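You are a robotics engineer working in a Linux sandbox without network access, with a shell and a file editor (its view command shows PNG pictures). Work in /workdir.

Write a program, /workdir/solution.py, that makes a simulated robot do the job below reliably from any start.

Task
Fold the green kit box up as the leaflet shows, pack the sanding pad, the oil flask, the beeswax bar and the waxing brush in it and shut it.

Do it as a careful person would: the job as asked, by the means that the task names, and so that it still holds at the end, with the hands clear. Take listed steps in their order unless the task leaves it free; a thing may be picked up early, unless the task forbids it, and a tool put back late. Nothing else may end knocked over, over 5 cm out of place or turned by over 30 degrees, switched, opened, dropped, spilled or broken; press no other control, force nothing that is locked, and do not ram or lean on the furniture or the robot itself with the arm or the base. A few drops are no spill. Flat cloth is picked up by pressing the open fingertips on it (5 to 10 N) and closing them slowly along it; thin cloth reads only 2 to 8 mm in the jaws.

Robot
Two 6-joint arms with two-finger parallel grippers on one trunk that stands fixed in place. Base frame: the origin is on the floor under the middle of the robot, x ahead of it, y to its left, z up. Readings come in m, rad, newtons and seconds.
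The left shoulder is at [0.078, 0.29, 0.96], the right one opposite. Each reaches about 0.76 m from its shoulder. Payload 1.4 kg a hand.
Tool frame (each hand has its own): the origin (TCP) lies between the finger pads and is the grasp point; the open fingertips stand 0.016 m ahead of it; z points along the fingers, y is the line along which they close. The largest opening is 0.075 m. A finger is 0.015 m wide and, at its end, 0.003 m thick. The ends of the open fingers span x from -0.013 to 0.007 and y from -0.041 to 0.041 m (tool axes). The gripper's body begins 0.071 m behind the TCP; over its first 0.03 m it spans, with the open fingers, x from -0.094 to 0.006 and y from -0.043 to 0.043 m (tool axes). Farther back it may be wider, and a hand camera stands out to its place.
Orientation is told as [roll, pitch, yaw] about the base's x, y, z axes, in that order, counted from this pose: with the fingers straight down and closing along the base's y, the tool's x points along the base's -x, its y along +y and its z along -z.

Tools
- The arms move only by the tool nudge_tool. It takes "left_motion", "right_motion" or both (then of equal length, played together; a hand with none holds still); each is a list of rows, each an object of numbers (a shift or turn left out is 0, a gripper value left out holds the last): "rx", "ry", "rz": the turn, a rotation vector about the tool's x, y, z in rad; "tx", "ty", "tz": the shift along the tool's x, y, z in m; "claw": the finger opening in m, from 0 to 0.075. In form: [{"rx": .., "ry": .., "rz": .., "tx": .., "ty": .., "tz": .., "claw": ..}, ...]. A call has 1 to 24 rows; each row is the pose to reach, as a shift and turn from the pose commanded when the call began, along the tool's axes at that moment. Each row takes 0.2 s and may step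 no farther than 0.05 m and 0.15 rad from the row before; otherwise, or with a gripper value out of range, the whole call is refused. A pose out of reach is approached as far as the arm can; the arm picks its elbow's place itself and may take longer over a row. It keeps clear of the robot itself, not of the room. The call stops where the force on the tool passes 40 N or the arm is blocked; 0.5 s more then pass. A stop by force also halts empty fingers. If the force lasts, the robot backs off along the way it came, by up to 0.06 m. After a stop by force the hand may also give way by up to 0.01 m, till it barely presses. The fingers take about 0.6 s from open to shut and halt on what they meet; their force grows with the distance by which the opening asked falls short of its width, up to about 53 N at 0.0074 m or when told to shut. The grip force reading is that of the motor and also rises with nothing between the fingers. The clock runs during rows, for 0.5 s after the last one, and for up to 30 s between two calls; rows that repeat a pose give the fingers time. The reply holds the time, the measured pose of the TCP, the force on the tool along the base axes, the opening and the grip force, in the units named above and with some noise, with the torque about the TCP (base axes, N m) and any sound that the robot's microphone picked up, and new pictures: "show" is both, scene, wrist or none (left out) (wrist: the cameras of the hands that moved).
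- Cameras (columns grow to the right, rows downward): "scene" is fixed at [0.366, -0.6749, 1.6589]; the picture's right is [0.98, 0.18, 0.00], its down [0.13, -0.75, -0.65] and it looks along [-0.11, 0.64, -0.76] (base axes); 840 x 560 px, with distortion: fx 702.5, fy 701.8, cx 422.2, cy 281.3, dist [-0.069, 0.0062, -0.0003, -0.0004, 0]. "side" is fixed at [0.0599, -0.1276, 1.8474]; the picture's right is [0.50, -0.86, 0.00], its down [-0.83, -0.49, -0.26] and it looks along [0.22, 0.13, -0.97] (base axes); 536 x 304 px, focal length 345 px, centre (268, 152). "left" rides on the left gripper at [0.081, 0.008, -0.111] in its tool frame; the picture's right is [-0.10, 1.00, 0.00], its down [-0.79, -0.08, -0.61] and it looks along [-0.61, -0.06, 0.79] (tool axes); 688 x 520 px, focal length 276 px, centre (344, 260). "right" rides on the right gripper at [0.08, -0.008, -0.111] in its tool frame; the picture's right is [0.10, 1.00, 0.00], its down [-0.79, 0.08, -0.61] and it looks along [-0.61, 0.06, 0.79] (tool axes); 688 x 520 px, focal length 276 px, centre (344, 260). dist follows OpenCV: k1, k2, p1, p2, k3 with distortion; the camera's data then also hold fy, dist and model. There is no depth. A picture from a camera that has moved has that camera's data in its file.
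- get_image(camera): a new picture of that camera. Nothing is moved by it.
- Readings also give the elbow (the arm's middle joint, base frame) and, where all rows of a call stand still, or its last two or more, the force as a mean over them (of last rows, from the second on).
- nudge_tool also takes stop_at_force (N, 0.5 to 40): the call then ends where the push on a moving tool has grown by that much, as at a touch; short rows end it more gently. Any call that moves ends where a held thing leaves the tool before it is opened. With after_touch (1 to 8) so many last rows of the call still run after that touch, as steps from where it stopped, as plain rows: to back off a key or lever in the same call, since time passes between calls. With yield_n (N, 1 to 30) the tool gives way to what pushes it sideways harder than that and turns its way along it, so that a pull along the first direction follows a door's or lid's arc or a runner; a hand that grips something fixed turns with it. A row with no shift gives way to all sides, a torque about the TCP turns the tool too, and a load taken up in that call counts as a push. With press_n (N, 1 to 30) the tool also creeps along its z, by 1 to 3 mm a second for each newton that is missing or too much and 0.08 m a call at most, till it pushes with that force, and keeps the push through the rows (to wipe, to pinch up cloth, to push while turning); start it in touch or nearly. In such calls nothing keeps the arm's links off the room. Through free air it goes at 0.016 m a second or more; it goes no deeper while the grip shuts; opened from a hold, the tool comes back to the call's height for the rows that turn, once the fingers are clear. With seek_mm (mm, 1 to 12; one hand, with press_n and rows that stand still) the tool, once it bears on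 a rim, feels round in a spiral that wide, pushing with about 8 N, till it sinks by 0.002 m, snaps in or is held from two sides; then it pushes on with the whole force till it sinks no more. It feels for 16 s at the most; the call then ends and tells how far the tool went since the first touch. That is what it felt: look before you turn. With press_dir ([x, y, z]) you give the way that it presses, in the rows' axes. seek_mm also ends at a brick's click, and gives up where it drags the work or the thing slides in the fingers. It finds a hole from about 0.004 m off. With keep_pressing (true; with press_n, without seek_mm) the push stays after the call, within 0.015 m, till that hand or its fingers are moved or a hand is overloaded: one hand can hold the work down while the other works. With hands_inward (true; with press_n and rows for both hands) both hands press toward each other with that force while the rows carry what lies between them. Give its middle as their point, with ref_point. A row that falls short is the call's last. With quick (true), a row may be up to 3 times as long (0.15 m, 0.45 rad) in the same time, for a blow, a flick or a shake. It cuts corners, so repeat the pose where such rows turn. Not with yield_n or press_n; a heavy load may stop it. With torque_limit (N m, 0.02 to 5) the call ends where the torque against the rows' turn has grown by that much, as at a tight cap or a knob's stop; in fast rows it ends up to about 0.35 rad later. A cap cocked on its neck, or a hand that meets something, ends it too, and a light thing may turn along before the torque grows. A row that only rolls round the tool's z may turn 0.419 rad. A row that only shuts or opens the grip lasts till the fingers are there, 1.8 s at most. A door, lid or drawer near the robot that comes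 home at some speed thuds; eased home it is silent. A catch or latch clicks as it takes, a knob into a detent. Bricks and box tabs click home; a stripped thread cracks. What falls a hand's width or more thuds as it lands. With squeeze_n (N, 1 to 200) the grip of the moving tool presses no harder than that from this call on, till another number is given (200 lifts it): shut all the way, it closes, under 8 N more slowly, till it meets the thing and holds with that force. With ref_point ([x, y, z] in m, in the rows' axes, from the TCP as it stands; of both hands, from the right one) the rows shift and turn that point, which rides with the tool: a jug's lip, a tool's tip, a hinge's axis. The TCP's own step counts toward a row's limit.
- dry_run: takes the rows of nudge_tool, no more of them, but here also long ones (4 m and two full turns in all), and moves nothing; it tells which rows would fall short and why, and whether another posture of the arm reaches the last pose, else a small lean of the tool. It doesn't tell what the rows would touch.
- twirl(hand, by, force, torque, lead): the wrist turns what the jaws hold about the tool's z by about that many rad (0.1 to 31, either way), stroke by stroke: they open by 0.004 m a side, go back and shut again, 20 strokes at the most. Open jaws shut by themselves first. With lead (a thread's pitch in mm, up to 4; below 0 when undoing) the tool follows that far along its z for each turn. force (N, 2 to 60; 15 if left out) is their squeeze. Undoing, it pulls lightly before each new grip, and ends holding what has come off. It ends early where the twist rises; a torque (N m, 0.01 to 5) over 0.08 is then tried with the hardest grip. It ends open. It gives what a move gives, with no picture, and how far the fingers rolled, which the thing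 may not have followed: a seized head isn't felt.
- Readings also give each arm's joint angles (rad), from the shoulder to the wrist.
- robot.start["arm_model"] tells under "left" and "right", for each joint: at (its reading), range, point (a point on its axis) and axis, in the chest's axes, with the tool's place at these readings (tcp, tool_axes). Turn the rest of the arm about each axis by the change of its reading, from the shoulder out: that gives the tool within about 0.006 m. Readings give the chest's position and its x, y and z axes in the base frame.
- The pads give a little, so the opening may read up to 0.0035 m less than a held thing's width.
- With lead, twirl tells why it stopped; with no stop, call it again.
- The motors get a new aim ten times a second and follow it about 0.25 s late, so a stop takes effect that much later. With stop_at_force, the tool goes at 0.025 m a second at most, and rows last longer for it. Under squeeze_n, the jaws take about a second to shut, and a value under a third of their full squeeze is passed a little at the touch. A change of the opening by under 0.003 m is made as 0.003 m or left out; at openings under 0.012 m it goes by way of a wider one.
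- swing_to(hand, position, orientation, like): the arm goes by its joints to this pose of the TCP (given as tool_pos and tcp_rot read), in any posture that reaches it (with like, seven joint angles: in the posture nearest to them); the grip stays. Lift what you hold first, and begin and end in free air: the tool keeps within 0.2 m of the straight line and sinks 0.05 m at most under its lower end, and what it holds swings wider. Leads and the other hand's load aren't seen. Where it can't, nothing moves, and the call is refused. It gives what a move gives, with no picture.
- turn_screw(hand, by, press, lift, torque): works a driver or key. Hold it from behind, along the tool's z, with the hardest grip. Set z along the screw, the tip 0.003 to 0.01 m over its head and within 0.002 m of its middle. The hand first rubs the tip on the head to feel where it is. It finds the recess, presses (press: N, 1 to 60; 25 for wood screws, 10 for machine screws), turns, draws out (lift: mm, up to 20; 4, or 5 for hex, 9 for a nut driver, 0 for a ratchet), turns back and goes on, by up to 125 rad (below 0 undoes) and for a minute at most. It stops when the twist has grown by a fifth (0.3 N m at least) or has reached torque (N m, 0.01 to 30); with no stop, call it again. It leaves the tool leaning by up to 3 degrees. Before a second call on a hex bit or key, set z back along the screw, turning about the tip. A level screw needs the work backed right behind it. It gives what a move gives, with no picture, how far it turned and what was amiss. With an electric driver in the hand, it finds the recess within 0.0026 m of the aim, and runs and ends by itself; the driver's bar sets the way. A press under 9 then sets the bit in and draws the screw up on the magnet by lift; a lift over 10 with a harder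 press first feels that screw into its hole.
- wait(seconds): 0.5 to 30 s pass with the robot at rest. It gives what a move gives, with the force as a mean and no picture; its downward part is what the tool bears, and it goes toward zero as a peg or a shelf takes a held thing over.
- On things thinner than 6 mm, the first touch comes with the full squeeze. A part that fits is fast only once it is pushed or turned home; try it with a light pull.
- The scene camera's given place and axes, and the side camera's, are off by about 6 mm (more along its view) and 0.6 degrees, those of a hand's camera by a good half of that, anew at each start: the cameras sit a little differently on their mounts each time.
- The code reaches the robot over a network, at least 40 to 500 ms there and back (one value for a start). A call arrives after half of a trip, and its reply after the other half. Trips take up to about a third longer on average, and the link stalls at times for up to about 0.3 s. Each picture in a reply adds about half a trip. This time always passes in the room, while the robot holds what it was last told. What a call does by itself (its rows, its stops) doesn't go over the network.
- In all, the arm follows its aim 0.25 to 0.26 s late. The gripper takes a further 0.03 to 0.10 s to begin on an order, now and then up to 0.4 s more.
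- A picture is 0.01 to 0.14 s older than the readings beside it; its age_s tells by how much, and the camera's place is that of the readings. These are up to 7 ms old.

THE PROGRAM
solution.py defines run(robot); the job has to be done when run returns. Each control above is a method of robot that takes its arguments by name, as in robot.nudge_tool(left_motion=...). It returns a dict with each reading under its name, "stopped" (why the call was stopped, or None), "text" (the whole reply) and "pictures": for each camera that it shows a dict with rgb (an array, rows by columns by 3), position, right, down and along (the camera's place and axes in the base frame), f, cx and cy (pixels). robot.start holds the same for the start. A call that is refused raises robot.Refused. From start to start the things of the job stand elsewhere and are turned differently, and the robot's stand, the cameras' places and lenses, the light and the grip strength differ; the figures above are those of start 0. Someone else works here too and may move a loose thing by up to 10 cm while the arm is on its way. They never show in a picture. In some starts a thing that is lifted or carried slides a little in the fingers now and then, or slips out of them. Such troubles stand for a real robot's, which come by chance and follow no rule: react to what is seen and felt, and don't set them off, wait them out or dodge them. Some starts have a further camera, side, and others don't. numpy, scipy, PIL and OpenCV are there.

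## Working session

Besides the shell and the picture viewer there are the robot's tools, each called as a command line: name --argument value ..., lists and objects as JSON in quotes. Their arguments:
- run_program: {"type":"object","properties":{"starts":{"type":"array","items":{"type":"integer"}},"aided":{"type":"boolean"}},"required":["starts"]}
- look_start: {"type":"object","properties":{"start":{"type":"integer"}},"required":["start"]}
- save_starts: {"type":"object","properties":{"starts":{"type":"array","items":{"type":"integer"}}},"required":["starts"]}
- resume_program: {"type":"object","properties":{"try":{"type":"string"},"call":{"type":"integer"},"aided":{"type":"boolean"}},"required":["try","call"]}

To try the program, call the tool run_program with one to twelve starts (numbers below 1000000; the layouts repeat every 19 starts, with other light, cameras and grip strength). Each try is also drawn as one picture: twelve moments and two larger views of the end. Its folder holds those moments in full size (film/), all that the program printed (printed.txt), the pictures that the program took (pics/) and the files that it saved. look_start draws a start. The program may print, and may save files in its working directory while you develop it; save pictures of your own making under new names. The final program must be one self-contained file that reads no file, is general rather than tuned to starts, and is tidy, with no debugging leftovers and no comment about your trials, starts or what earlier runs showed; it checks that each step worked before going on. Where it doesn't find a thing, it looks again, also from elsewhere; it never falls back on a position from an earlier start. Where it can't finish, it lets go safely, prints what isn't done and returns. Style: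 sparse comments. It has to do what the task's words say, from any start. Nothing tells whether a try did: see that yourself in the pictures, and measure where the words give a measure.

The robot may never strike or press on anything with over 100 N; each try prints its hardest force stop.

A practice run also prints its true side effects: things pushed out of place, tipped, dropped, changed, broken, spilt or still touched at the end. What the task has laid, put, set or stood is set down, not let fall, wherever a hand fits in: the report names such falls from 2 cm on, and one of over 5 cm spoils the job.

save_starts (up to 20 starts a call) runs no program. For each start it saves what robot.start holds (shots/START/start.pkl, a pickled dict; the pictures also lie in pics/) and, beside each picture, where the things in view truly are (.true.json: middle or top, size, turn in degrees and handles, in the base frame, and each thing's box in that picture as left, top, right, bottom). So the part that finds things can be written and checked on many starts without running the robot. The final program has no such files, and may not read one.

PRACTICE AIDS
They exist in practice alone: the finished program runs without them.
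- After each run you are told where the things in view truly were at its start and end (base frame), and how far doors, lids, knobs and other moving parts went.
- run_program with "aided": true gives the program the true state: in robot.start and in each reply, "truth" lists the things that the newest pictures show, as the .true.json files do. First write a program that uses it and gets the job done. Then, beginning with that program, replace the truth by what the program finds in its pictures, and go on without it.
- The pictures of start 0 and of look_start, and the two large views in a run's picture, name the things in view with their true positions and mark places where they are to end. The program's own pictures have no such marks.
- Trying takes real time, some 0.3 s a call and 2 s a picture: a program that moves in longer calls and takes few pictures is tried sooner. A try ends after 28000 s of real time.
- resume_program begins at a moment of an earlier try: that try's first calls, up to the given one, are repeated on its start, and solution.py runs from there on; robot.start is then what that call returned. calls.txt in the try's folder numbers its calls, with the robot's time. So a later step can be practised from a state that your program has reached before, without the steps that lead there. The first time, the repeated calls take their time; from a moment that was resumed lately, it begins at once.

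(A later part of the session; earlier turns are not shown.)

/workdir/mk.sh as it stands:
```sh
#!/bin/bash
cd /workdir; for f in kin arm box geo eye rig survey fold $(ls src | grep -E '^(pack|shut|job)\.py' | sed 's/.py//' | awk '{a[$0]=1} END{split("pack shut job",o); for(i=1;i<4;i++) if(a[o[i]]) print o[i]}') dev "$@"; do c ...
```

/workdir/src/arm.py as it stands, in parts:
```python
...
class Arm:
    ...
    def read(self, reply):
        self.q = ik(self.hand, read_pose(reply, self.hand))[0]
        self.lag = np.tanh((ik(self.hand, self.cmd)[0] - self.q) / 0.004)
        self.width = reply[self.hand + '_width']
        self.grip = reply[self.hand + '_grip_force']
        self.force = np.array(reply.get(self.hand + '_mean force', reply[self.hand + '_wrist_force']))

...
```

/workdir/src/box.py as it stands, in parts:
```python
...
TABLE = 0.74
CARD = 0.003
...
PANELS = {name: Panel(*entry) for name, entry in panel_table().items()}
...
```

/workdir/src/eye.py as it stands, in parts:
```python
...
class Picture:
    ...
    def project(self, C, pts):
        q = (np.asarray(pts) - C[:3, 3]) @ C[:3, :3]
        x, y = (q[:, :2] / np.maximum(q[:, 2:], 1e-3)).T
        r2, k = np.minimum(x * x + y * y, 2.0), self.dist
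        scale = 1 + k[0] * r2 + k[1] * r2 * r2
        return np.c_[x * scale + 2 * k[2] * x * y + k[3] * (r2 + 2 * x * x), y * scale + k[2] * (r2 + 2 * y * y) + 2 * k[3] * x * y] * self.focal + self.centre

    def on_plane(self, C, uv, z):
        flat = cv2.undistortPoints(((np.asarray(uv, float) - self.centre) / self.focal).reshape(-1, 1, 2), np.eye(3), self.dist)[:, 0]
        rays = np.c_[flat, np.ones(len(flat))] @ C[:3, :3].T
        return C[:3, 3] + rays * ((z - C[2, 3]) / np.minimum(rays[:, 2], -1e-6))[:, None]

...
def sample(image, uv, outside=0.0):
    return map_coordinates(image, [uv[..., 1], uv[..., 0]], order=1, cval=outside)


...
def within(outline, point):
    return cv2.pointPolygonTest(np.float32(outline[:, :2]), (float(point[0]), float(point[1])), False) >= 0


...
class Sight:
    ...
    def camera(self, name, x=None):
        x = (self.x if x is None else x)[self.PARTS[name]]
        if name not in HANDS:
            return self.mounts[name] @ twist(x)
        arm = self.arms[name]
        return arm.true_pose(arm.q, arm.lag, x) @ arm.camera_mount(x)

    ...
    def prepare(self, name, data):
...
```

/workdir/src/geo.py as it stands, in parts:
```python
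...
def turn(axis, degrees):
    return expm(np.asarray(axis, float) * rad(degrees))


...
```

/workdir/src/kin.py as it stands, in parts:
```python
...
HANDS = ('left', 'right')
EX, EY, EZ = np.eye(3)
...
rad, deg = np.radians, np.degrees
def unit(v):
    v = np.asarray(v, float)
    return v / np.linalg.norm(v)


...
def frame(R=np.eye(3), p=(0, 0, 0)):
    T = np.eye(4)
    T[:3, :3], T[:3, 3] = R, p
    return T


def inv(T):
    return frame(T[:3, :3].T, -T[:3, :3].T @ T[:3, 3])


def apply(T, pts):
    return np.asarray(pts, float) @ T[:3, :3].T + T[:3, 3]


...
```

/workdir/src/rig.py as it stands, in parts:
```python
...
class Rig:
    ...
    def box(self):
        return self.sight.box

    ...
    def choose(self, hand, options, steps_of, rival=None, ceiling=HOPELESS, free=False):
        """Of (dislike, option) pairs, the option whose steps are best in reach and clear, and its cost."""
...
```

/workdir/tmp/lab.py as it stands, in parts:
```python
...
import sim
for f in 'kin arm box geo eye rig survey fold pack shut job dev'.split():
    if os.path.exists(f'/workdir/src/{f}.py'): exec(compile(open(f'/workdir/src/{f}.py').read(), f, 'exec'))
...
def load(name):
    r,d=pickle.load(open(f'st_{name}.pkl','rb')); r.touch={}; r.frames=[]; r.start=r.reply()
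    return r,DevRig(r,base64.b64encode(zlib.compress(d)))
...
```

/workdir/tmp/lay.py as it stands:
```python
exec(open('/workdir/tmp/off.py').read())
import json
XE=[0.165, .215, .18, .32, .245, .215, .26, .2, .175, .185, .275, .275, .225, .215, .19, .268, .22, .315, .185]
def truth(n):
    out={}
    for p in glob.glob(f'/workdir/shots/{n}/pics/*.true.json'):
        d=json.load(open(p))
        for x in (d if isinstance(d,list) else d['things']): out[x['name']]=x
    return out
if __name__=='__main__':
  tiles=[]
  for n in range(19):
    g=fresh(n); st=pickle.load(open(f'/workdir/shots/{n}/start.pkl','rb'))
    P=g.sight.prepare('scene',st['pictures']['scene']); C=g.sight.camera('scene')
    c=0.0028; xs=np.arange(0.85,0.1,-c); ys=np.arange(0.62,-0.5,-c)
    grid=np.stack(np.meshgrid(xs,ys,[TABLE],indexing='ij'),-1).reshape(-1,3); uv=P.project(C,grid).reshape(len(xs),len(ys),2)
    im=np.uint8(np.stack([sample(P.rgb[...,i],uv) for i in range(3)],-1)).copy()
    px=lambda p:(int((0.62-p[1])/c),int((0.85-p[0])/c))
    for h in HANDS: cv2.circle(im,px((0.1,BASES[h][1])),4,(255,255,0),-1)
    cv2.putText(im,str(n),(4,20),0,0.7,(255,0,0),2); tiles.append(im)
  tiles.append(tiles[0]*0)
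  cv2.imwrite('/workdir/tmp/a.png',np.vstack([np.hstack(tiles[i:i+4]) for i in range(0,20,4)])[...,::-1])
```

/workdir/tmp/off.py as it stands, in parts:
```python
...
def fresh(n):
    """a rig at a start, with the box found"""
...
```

View /workdir/tmp/a.png

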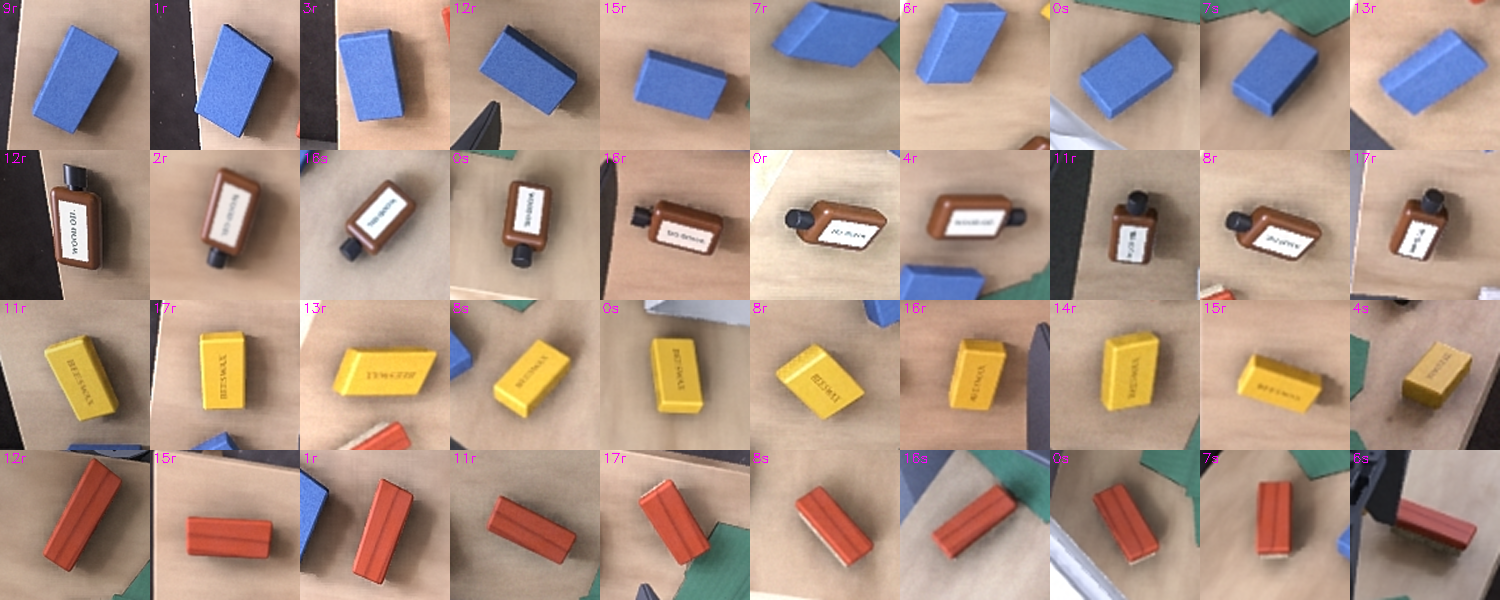

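```bash
cd /workdir && mkdir -p old/ctx8 && cp src/*.py sim.py old/ctx8/ && export OMP_NUM_THREADS=1 OPENBLAS_NUM_THREADS=1; cat > src/items.py <<'E'


# ---------------------------------------------------------------- the things to pack
def block(x0, x1, half, z0, z1):
    return np.array(list(product((x0, x1), (-half, half), (z0, z1)))) / 1000


class Item:
    """Its frame lies under its middle, x along it. Its looks are coloured blocks, drawn one over the other; the last one is sought first."""

    def __init__(self, size, looks, middle=0.0):
        self.length, self.width, self.height = np.array(size) / 1000
        self.high = np.array([self.length / 2, self.width / 2, self.height])
        self.low = self.high * [-1, -1, 0]
        self.looks, self.middle = looks, middle


ITEMS = {'sanding pad': Item((66, 40, 18), [('blue', block(-33, 33, 20, 0, 18))]),
         'oil flask': Item((71, 36, 19), [('black', block(22, 35, 7, 3, 16)), ('brown', block(-35, 20, 17.5, 2, 18)), ('white', block(-28, 12, 11.5, 19, 19))], -0.006),
         'beeswax bar': Item((60, 34, 18), [('yellow', block(-30, 30, 17, 0, 18))]),
         'waxing brush': Item((68, 28, 19), [('red', block(-34, 34, 14, 9, 19))])}


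def ramp(x, a, b):
    return np.clip((x - a) / (b - a), 0, 1)


def colours(picture):
    """How well each pixel matches each colour, judged against the table's wood."""
    red, green, blue = np.log(picture.rgb + 8).transpose(2, 0, 1)
    u, v, light = red - green - 0.14, blue - green + 0.12, green - 5.07
    wood = (np.hypot(u, v) < 0.12) & (light > -0.5)
    if wood.sum() > 2000:
        u, v, light = (x - np.median(x[wood]) for x in (u, v, light))
    return {'blue': ramp(v, 0.26, 0.42) * ramp(-u, 0.18, 0.3),
            'yellow': ramp(-v, 0.22, 0.42) * ramp(np.abs(u - 0.05), 0.32, 0.22),
            'red': ramp(u, 0.24, 0.44),
            'brown': ramp(u, 0.04, 0.16) * ramp(-light, 0.15, 0.45),
            'white': ramp(v - u, 0.06, 0.18) * ramp(light, -0.2, 0.05) * ramp(np.hypot(u + 0.14, v - 0.13), 0.28, 0.18),
            'black': ramp(-light, 0.5, 0.9) * ramp(u, -0.45, -0.3)}


def ground(box, eye, ray):
    """The frame, where the ray meets it, of what a thing seen along the ray lies on."""
    for name in ('lid', 'back wall', 'base'):
        F = box.frames[name] @ frame(p=EZ * CARD / 2)
        point = eye + ray * ((F[:3, 3] - eye) @ F[:3, 2] + 0.012) / (ray @ F[:3, 2]) - 0.012 * F[:3, 2]
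        if F[2, 2] > 0.7 and within(PANELS[name].outline, apply(inv(F), point)):
            return frame(F[:3, :3], point)
    return frame(p=eye + ray * (TABLE + 0.012 - eye[2]) / ray[2] - 0.012 * EZ)


def match_item(picture, C, item, F, shades):
    """Lays the item's looks onto the picture near the frame F. Gives how well they fit, from 0 to 1, and the pose."""
    around = picture.project(C, apply(F, block(-65, 65, 65, 0, 20)))
    (x0, y0), (x1, y1) = np.clip([around.min(0), around.max(0)], 0, picture.clear.shape[::-1]).astype(int)
    clear = picture.clear[y0:y1, x0:x1]
    gains = [0 * clear] + [(2 * shades[colour][y0:y1, x0:x1] - 0.8) * clear for colour, _ in item.looks]

    def pose(v):
        return F @ frame(turn(EZ, v[2]), (v[0], v[1], 0))

    def outlines(v):
        return [cv2.convexHull(np.int32(8 * (picture.project(C, apply(pose(v), corners)) - (x0, y0)))) for _, corners in item.looks]

    def drawn(v):
        mask = np.zeros(clear.shape, np.uint8)
        for i, outline in enumerate(outlines(v)):
            cv2.fillConvexPoly(mask, outline, i + 1, shift=3)
        return mask

    def score(v):
        return np.choose(drawn(v), gains).sum()

    best = max((np.array([*-turn(EZ, yaw)[:2, 0] * item.middle, yaw]) for yaw in range(0, 360, 20)), key=score)
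    for scale in (4, 4, 2, 2, 1, 1, 0.5):
        best = max(best + np.vstack([np.zeros(3), np.eye(3), -np.eye(3)]) * scale * (0.001, 0.001, 2), key=score)
    mask = drawn(best) > 0
    area = max(mask.sum(), sum(cv2.contourArea(outline) for outline in outlines(best)[:2]) / 64, 1)
    near, far = (cv2.dilate(np.uint8(mask), np.ones(2 * [int(np.sqrt(area) * by) + 3])) for by in (0.15, 0.5))
    spill = max(shades[colour][y0:y1, x0:x1][far > near].sum() for colour, _ in item.looks[-2:])
    return (score(best) / 1.2 - spill) / area, pose(best)


def spot_items(sight, picture, names):
    """For each of these items, the best match in the picture: its fit, the pixels to a metre there, and its pose."""
    C, shades, found = sight.camera(picture.camera), colours(picture), {}
    for name in names:
        item = ITEMS[name]
        colour, corners = item.looks[-1]
        _, _, stats, centres = cv2.connectedComponentsWithStats(np.uint8(cv2.blur(shades[colour], (3, 3)) * picture.clear > 0.45))
        for size, uv in zip(stats[1:, 4], centres[1:]):
            ray = unit(picture.on_plane(C, uv, TABLE)[0] - C[:3, 3])
            if size < 20 or ray[2] > -0.3:
                continue
            F = ground(sight.box, C[:3, 3], ray)
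            expected = cv2.contourArea(cv2.convexHull(np.float32(picture.project(C, apply(F, corners)))))
            if 0.3 < size / expected < 2.2 and 0.14 < F[0, 3] < 0.95 and abs(F[1, 3]) < 0.65:
                fit, pose = match_item(picture, C, item, F, shades)
                if fit > found.get(name, (0.4,))[0]:
                    found[name] = fit, picture.focal[0] / np.linalg.norm(pose[:3, 3] - C[:3, 3]), pose
    return found
E
sed -i 's/kin arm box geo eye rig/kin arm box geo eye items rig/' mk.sh tmp/off.py tmp/lab.py
cat > tmp/it2.py <<'E'
exec(open('/workdir/tmp/lay.py').read().split("if __name__")[0])
res={}; t0=time.time()
for n in range(19):
    g=fresh(n); st=pickle.load(open(f'/workdir/shots/{n}/start.pkl','rb')); t=truth(n); line_=[]
    for cam in st['pictures']:
        P=g.sight.prepare(cam,st['pictures'][cam]); C=g.sight.camera(cam)
        f=spot_items(g.sight,P,ITEMS)
        for k in ITEMS:
            vis=k in t and sample(P.clear,P.project(C,apply(frame(turn(EZ,t[k]['yaw']),t[k]['centre']),block(-33,33,18,0,0)))).min()>0.9
            if k in f and k in t:
                e=(f[k][2][:2,3]-t[k]['centre'][:2])*1000; y=deg(np.arctan2(f[k][2][1,0],f[k][2][0,0]))-t[k]['yaw']; y=(y+180)%360-180 if 'flask' in k else (y+90)%180-90
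                if np.linalg.norm(e)>25 or abs(y)>12: line_.append(f'BAD {cam} {k[:3]} {f[k][0]:.2f} {e} {y:.0f}')
                else: res.setdefault((k,cam if cam not in HANDS else 'hand'),[]).append((f[k][0],*e,y))
            elif vis: line_.append(f'miss {cam} {k[:3]}')
    print(n,*line_,sep=' | ') if line_ else 0
np.set_printoptions(precision=2)
for k,v in sorted(res.items()): v=np.array(v); print(k,len(v),'fit',np.percentile(v[:,0],[0,20,50]),'mean',v[:,1:].mean(0),'sd',v[:,1:].std(0))
print(time.time()-t0)
E
python3 tmp/it2.py
```

```text
0 | BAD scene oil 0.41 [ 0.3 18.1] -180 | miss left oil | miss side oil
1 | miss scene bee | miss side oil
2 | miss scene bee | BAD left bee 0.61 [-302.9  711.1] 7 | miss side bee | miss side wax
3 | miss left oil
4 | miss scene bee | miss left oil | miss side oil
5 | miss scene wax | miss side oil | BAD side bee 0.71 [-258.4  667.8] -58
6 | BAD right san 0.60 [-23.3 -28.9] -2 | miss right oil | BAD right bee 0.64 [-34.3 -45.6] 6 | BAD right wax 0.49 [-23.6 -38.9] 0
7 | BAD right san 0.64 [-34.8 -24.2] -3 | miss right oil | miss left oil | miss side oil
8 | miss left oil
9 | miss side oil
10 | miss scene san | BAD scene bee 0.59 [ 63.3 673. ] -86 | miss side oil
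11 | BAD scene bee 0.49 [ 91.5 715.3] 12 | miss right san | BAD side bee 0.49 [8.  7.6] 18
12 | BAD left oil 0.42 [-5.6  0.1] 13
13 | miss scene oil | miss scene bee | miss left bee
14 | miss scene wax | miss side oil
15 | miss scene oil | miss scene bee
17 | miss scene oil | miss right oil | miss side oil
18 | miss scene oil | BAD scene bee 0.47 [2.8 3.5] -20 | miss side oil | BAD side bee 0.71 [-157.3  640.1] -25
('beeswax bar', 'hand') 27 fit [0.59 0.7  0.74] mean [1.13 1.01 1.59] sd [4.59 3.46 3.08]
('beeswax bar', 'scene') 7 fit [0.63 0.68 0.83] mean [ 0.59 -0.18 -1.71] sd [3.58 2.28 2.37]
('beeswax bar', 'side') 14 fit [0.52 0.69 0.75] mean [-0.35  1.78  0.14] sd [4.65 3.04 3.25]
('oil flask', 'hand') 15 fit [0.4  0.45 0.48] mean [1.89 1.15 0.67] sd [4.99 3.02 4.11]
('oil flask', 'scene') 4 fit [0.43 0.45 0.53] mean [ 1.45  0.63 -0.25] sd [4.77 2.44 1.48]
('oil flask', 'side') 4 fit [0.41 0.41 0.42] mean [2.5  2.19 1.25] sd [4.87 2.49 1.3 ]
('sanding pad', 'hand') 31 fit [0.56 0.68 0.73] mean [1.41 0.2  0.39] sd [4.87 3.35 3.32]
('sanding pad', 'scene') 6 fit [0.55 0.61 0.69] mean [1.35 1.88 0.17] sd [4.02 4.21 3.72]
('sanding pad', 'side') 13 fit [0.46 0.49 0.58] mean [-0.14 -0.74  1.  ] sd [3.94 3.52 5.7 ]
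('waxing brush', 'hand') 30 fit [0.5  0.61 0.65] mean [ 1.09  0.24 -0.27] sd [4.19 2.63 3.05]
('waxing brush', 'scene') 9 fit [0.41 0.49 0.63] mean [0.7  1.49 1.11] sd [4.61 2.62 2.96]
('waxing brush', 'side') 17 fit [0.4  0.47 0.54] mean [0.62 1.32 2.06] sd [4.1  3.48 6.45]
14.399967670440674
```

```bash
cd /workdir; wc -l src/*.py; cat mk.sh; cat src/rig.py
```

```text
  125 src/arm.py
   78 src/box.py
    2 src/caldata.py
  118 src/dev.py
  323 src/eye.py
  394 src/fold.py
   58 src/geo.py
  102 src/items.py
  102 src/job.py
  102 src/kin.py
    7 src/p1.py
    1 src/p2.py
  294 src/rig.py
   70 src/shut.py
   50 src/survey.py
 1826 total
#!/bin/bash
cd /workdir; for f in kin arm box geo eye items rig survey fold $(ls src | grep -E '^(pack|shut|job)\.py' | sed 's/.py//' | awk '{a[$0]=1} END{split("pack shut job",o); for(i=1;i<4;i++) if(a[o[i]]) print o[i]}') dev "$@"; do cat src/$f.py; done > solution.py; python3 -m py_compile solution.py


# ---------------------------------------------------------------- moving
HOPELESS = 60


class Trouble(Exception):
    pass


class Setback(Trouble):
    pass


class Step:
    """A pose of the hand, with its opening, the force that it pushes with, and the box as it then stands.

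    Where the work can give way in one direction only, that is its normal, and load is the force expected along it.
    """

    def __init__(self, T, claw=None, push=np.zeros(3), point=(0, 0, TIP_Z), box=None, normal=None, load=0.0, slant=np.zeros(3)):
        self.T, self.claw, self.push, self.point, self.box = T, claw, push, point, box
        self.normal, self.load, self.slant = normal, load, slant


def tip_of(T):
    return apply(T, (0, 0, TIP_Z))


def stand_gap(spheres):
    return gaps_to_block(spheres[:-5], np.eye(4), (-0.3, -0.5, 0), (0.15, 0.5, 0.89)).min() - 0.026


def other(hand):
    return HANDS[hand == 'left']


class Rig:
    carrying = None

    def __init__(self, robot):
        self.robot, self.reply = robot, robot.start
        self.arms = {hand: Arm(hand, robot.start) for hand in HANDS}
        self.sight = Sight(self.arms, robot.start['pictures'])
        self.leaflet = None
        self.sounds = []
        self.holder = self.holding = self.held = None
        self.tries = 0
        self.dice = np.random.default_rng(0)

    def note(self, reply):
        self.reply = reply
        for arm in self.arms.values():
            arm.read(reply)
        self.sounds += [word for word in ('click', 'thud') if word in reply['text']]

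    @property
    def box(self):
        return self.sight.box

    def pictures(self, *cameras):
        out = []
        for name in cameras:
            if name in HANDS or name in self.sight.mounts:
                data = self.robot.get_image(camera=name)['pictures'][name]
                if name in HANDS:
                    self.arms[name].q = ik(name, cam_pose(data) @ inv(self.arms[name].mount))[0]
                out.append(self.sight.prepare(name, data))
                if name in HANDS and name != self.holder:
                    self.sight.drift(name)
                    self.sight.see_fingers(out[-1])
        return out

    def look(self, *cameras):
        """Brings the estimate up to date; False if the box isn't seen where it should be."""
        return max(self.sight.fit(picture) for picture in self.pictures(*cameras)) > 0.6

    def send(self, paths, rest=0, **options):
        """Plays the steps of one or both hands."""
        count = max(map(len, paths.values())) + rest
        rows, first = [], {hand: self.arms[hand].cmd for hand in paths}
        last = first
        for i in range(count):
            steps = {hand: path[min(i, len(path) - 1)] for hand, path in paths.items()}
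            goal = {hand: self.arms[hand].command(step) for hand, step in steps.items()}
            parts = max(len(line(last[hand], goal[hand], 0.048, 0.145)) for hand in paths)
            rows += [{hand: (between(last[hand], goal[hand], (j + 1) / parts), steps[hand].claw) for hand in paths} for j in range(parts)]
            last = goal
        for k in range(0, len(rows), 24):
            motions = {hand + '_motion': self.arms[hand].rows([row[hand] for row in rows[k:k + 24]]) for hand in paths}
            reply = self.robot.nudge_tool(**motions, **options)
            self.note(reply)
            if reply['stopped']:
                for arm in self.arms.values():
                    arm.resync(reply)
                if 'left the tool' in reply['stopped'] and not self.carrying:
                    return self.send({**({self.holder: [self.holding]} if self.holder else {}), **{hand: path[-1:] for hand, path in paths.items()}}, 1, **options)
                self.holder = None
                raise Setback(reply['stopped'])
            short = re.search(r'(\w+) hand out of reach.*?row (\d+).*?short by ([\d.]+) m and ([\d.]+) rad', reply['text'])
            if short:
                end = k + int(short[2]) - 1
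                for hand in paths:
                    A, B = rows[end - 1][hand][0] if end else first[hand], rows[end][hand][0]
                    whole = np.linalg.norm(B[:3, 3] - A[:3, 3]) + 0.2 * np.linalg.norm(logm(A[:3, :3].T @ B[:3, :3]))
                    self.arms[hand].cmd = between(B, A, min(1.0, (float(short[3]) + 0.2 * float(short[4])) / (whole + 1e-9)) * (hand == short[1]))
                raise Setback(f'the {short[1]} hand fell short of a pose')
        for hand in paths:
            if np.linalg.norm(tip_of(self.arms[hand].pose) - tip_of(self.arms[hand].goal)) > 0.04:
                raise Setback(f'the {hand} hand did not go where it was told')

    def reset(self, hand):
        """Gives the arm's aim anew, as a pose in the room."""
        position, turned = self.reply[hand + '_tool_pos'], self.reply[hand + '_tcp_rot']
        try:
            reply = self.robot.swing_to(hand=hand, position=list(position), orientation=list(turned), like=list(self.reply[hand + '_joint angles']))
        except self.robot.Refused:
            return
        for name in HANDS if reply['stopped'] else [hand]:
            self.arms[name].resync(reply if reply['stopped'] else self.reply)
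        self.note(reply)

    def withdraw(self, hand, by=0.04, claw=None):
        """Draws the hand up and back."""
        T = self.arms[hand].goal
        way = unit(EZ - T[:3, 2])
        self.send({hand: [Step(self.raised(hand, shifted(T, d * way), 0), claw) for d in np.arange(1, 4) * by / 3]})

    def clear(self):
        """Takes both hands away from the work, whatever they were at."""
        order = sorted(HANDS, key=lambda hand: hand == self.holder)
        self.holder, self.carrying, self.sight.tipped = None, None, False
        for hand in order:
            arm = self.arms[hand]
            arm.bias, arm.fade, arm.aim = np.zeros(6), np.zeros(6), arm.q
            with suppress(Setback):
                self.send({hand: [Step(arm.goal, arm.width + 0.012 if arm.width > 0.002 else None)]}, rest=2, squeeze_n=200)
                self.withdraw(hand, 0.06)
        for hand in order:
            for _ in range(3):
                with suppress(Setback):
                    self.reset(hand)
                    self.travel(hand, home_pose(hand))
                    break

    def move(self, hand, T, claw=None, step=0.03, **options):
        self.send({hand: [Step(P, claw) for P in line(self.arms[hand].goal, T, step)]}, **options)

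    def follow(self, hand, steps, limit=14.0, gain=0.7):
        """Goes step by step against a load, making up for what the soft joints fall short."""
        arm = self.arms[hand]
        free, extra = arm.bias, 0.0
        for step in steps:
            if step.normal is not None:
                force = np.clip(0.7 * step.load + extra, 0, limit)
                arm.bias = free + arm.levers(arm.q) @ (force * step.slant) / STIFFNESS
            self.send({hand: [step]})
            if step.normal is None:
                arm.make_up(gain, limit)
            else:
                behind = (tip_of(step.T) - tip_of(arm.pose)) @ step.normal
                extra = force - 0.7 * step.load + gain * behind / ((arm.levers(arm.q) @ step.normal) ** 2 / STIFFNESS).sum()
            self.trace(hand, step)

    def trace(self, hand, step):
        pass

    def ease(self, hand, steps, rows=5):
        """Goes through the steps while giving up what follow has made up."""
        arm = self.arms[hand]
        arm.fade = arm.bias / rows
        self.send({hand: steps}, rest=max(0, rows - len(steps)))
        arm.bias, arm.fade = np.zeros(6), np.zeros(6)

    # ------------------------------------------------------------ choosing how to hold the hand
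    def spheres(self, hand):
        arm = self.arms[hand]
        return arm_spheres(hand, arm.pose, arm.width, arm.q)

    def swept(self, hand, steps):
        arm = self.arms[hand]
        return np.vstack([arm_spheres(hand, s.T, arm.width if s.claw is None else s.claw, arm.joints_for(s.T)[0]) for s in steps])

    def reach_cost(self, hand, T):
        q, short = self.arms[hand].joints_for(T)
        over = np.maximum(np.maximum(Q_LOW - q, q - Q_HIGH) + rad(12), 0) / rad(6)
        return (over ** 4).sum() + (max(0, short + 0.04) / 0.018) ** 4, q

    def room_cost(self, hand, step, q, rival, free=False):
        """How near the arm comes to the furniture, the box and the other arm; free: the fingertips count too."""
        S = arm_spheres(hand, step.T, self.arms[hand].width if step.claw is None else step.claw, q)
        want = np.clip(0.2 * SETBACK - 0.006, 0.015 if free else -1, 0.025)
        near = (SETBACK > 0.05) | free
        gaps = {'table': (S[:, 2] - S[:, 3] - TABLE - want)[near],
                'leaflet': gaps_to_block(S, self.leaflet, (0, -0.225, 0), (0.05, 0.225, 0.31)) - np.maximum(want, 0.004),
                'stand': 2 * stand_gap(S),
                'box': ((step.box or self.box).gaps(S) - want * 0.7)[near],
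                'arm': gaps_between(S, rival) - 0.02 if rival is not None else np.ones(1)}
        self.tight = {name: gap.min() for name, gap in gaps.items()}
        return sum((max(0, -gap) / 0.006) ** 3 for gap in self.tight.values())

    def strain_cost(self, hand, step, q):
        """How near the command for the step's force comes to the most that the joints take, and to the stand."""
        offsets = self.arms[hand].yielding(q, step.push + min(step.load, 14) * step.slant, step.point)
        if not offsets.any():
            return 0.0
        aim = q + offsets
        over = np.maximum(np.maximum(Q_LOW - aim, aim - Q_HIGH), 0).max()
        return (max(0, np.abs(offsets).max() / MOST_OFFSET - 0.7) / 0.2) ** 2 + (over / 0.05) ** 2 + (max(0, -stand_gap(arm_spheres(hand, fk(hand, aim), OPEN, aim))) / 0.003) ** 3

    def cost(self, hand, steps, rival, ceiling=np.inf, free=False):
        reach = [self.reach_cost(hand, step.T) for step in steps]
        worst = max(c for c, _ in reach) + sum(np.abs(a[1] - b[1]).max() > 2.5 for a, b in zip(reach, reach[1:])) * 100
        room = 0.0
        for step, (_, q) in zip(steps, reach):
            if worst + room >= ceiling:
                break
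            room = max(room, self.room_cost(hand, step, q, rival, free) + self.strain_cost(hand, step, q))
        return worst + room

    def choose(self, hand, options, steps_of, rival=None, ceiling=HOPELESS, free=False):
        """Of (dislike, option) pairs, the option whose steps are best in reach and clear, and its cost."""
        best, pick = ceiling, None
        for dislike, option in sorted(options, key=lambda pair: pair[0]):
            if dislike >= best:
                break
            cost = dislike + self.cost(hand, steps_of(option), rival, best - dislike, free)
            if cost < best:
                best, pick = cost, option
        return pick, best

    # ------------------------------------------------------------ through free air
    def joint_path(self, hand, poses):
        arm = self.arms[hand]
        qs = [arm.joints_for(T)[0] for T in poses]
        out = []
        for a, b in zip(qs, qs[1:]):
            count = int(np.abs(b - a).max() / 0.11) + 1
            out += [arm.true_pose(a + (b - a) * (i + 1) / count, np.zeros(6)) for i in range(count)]
        return out

    def raised(self, hand, T, height):
        """The pose lifted till the fingertips are that high over the table, drawn in as far as the reach needs."""
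        T = shifted(T, EZ * max(0, TABLE + height - apply(T, (0, 0, TIP_Z))[2]))
        inward = unit((BASES[hand] - T[:3, 3]) * [1, 1, 0])
        for _ in range(12):
            q, short = self.arms[hand].joints_for(T)
            if short < -0.01:
                break
            T = shifted(T, 0.01 * inward)
        return self.arms[hand].true_pose(np.clip(q, Q_LOW + 0.04, Q_HIGH - 0.04), np.zeros(6))

    def route(self, hand, T, claw):
        """The clearest of some ways to the pose: out from where the hand is, over, and in."""
        arm, rival = self.arms[hand], self.spheres(other(hand))
        here, best = arm.goal, (np.inf, None)
        ways = [(height * 8 + 0.7 * by_home + 6 * (out + into), height, by_home, out, into)
                for height, by_home, out, into in product((0.08, 0.12, 0.17, 0.23, 0.28), (0, 1, 2), (0, 0.05), (0, 0.05))]
        for dislike, height, by_home, out, into in sorted(ways):
            if dislike >= best[0] or best[0] < 3:
                break
            start, end = here @ frame(p=-out * EZ), T @ frame(p=-into * EZ)
            top, over = self.raised(hand, start, height), self.raised(hand, end, height)
            via = [self.raised(hand, home_pose(hand), height)] * (by_home == 2) + [self.raised(hand, between(top, over, 0.5) @ frame(p=-0.1 * EZ), height)] * (by_home == 1)
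            leaving = self.joint_path(hand, [here] + line(here, start, 0.025) + line(start, top, 0.025))
            coming = self.joint_path(hand, [top] + via + line(over, end, 0.025) + line(end, T, 0.025))
            steps = [Step(P) for P in leaving] + [Step(P, claw) for P in coming]
            cost = dislike
            for step in steps:
                free = min(np.linalg.norm(tip_of(step.T) - tip_of(P)) for P in (here, T)) > 0.045
                cost = max(cost, dislike + self.room_cost(hand, step, arm.joints_for(step.T)[0], rival, free) * (1 if free else 0.3))
                if cost >= best[0]:
                    break
            else:
                best = cost, steps
        return best

    def travel(self, hand, T, claw=None):
        self.travel_cost, steps = self.route(hand, T, claw)
        self.send({hand: thinned(self.arms[hand].goal, steps) + [Step(T, claw)]})


def thinned(T, steps):
    """The steps without those that lie close to the one before."""
    out = []
    for step in steps:
        if len(line(T, step.T, 0.015, 0.06)) > 1:
            out.append(step)
            T = step.T
    return out


def home_pose(hand):
    return frame(DOWN, (0.33, 0.33 if hand == 'left' else -0.36, TABLE + 0.19))
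```

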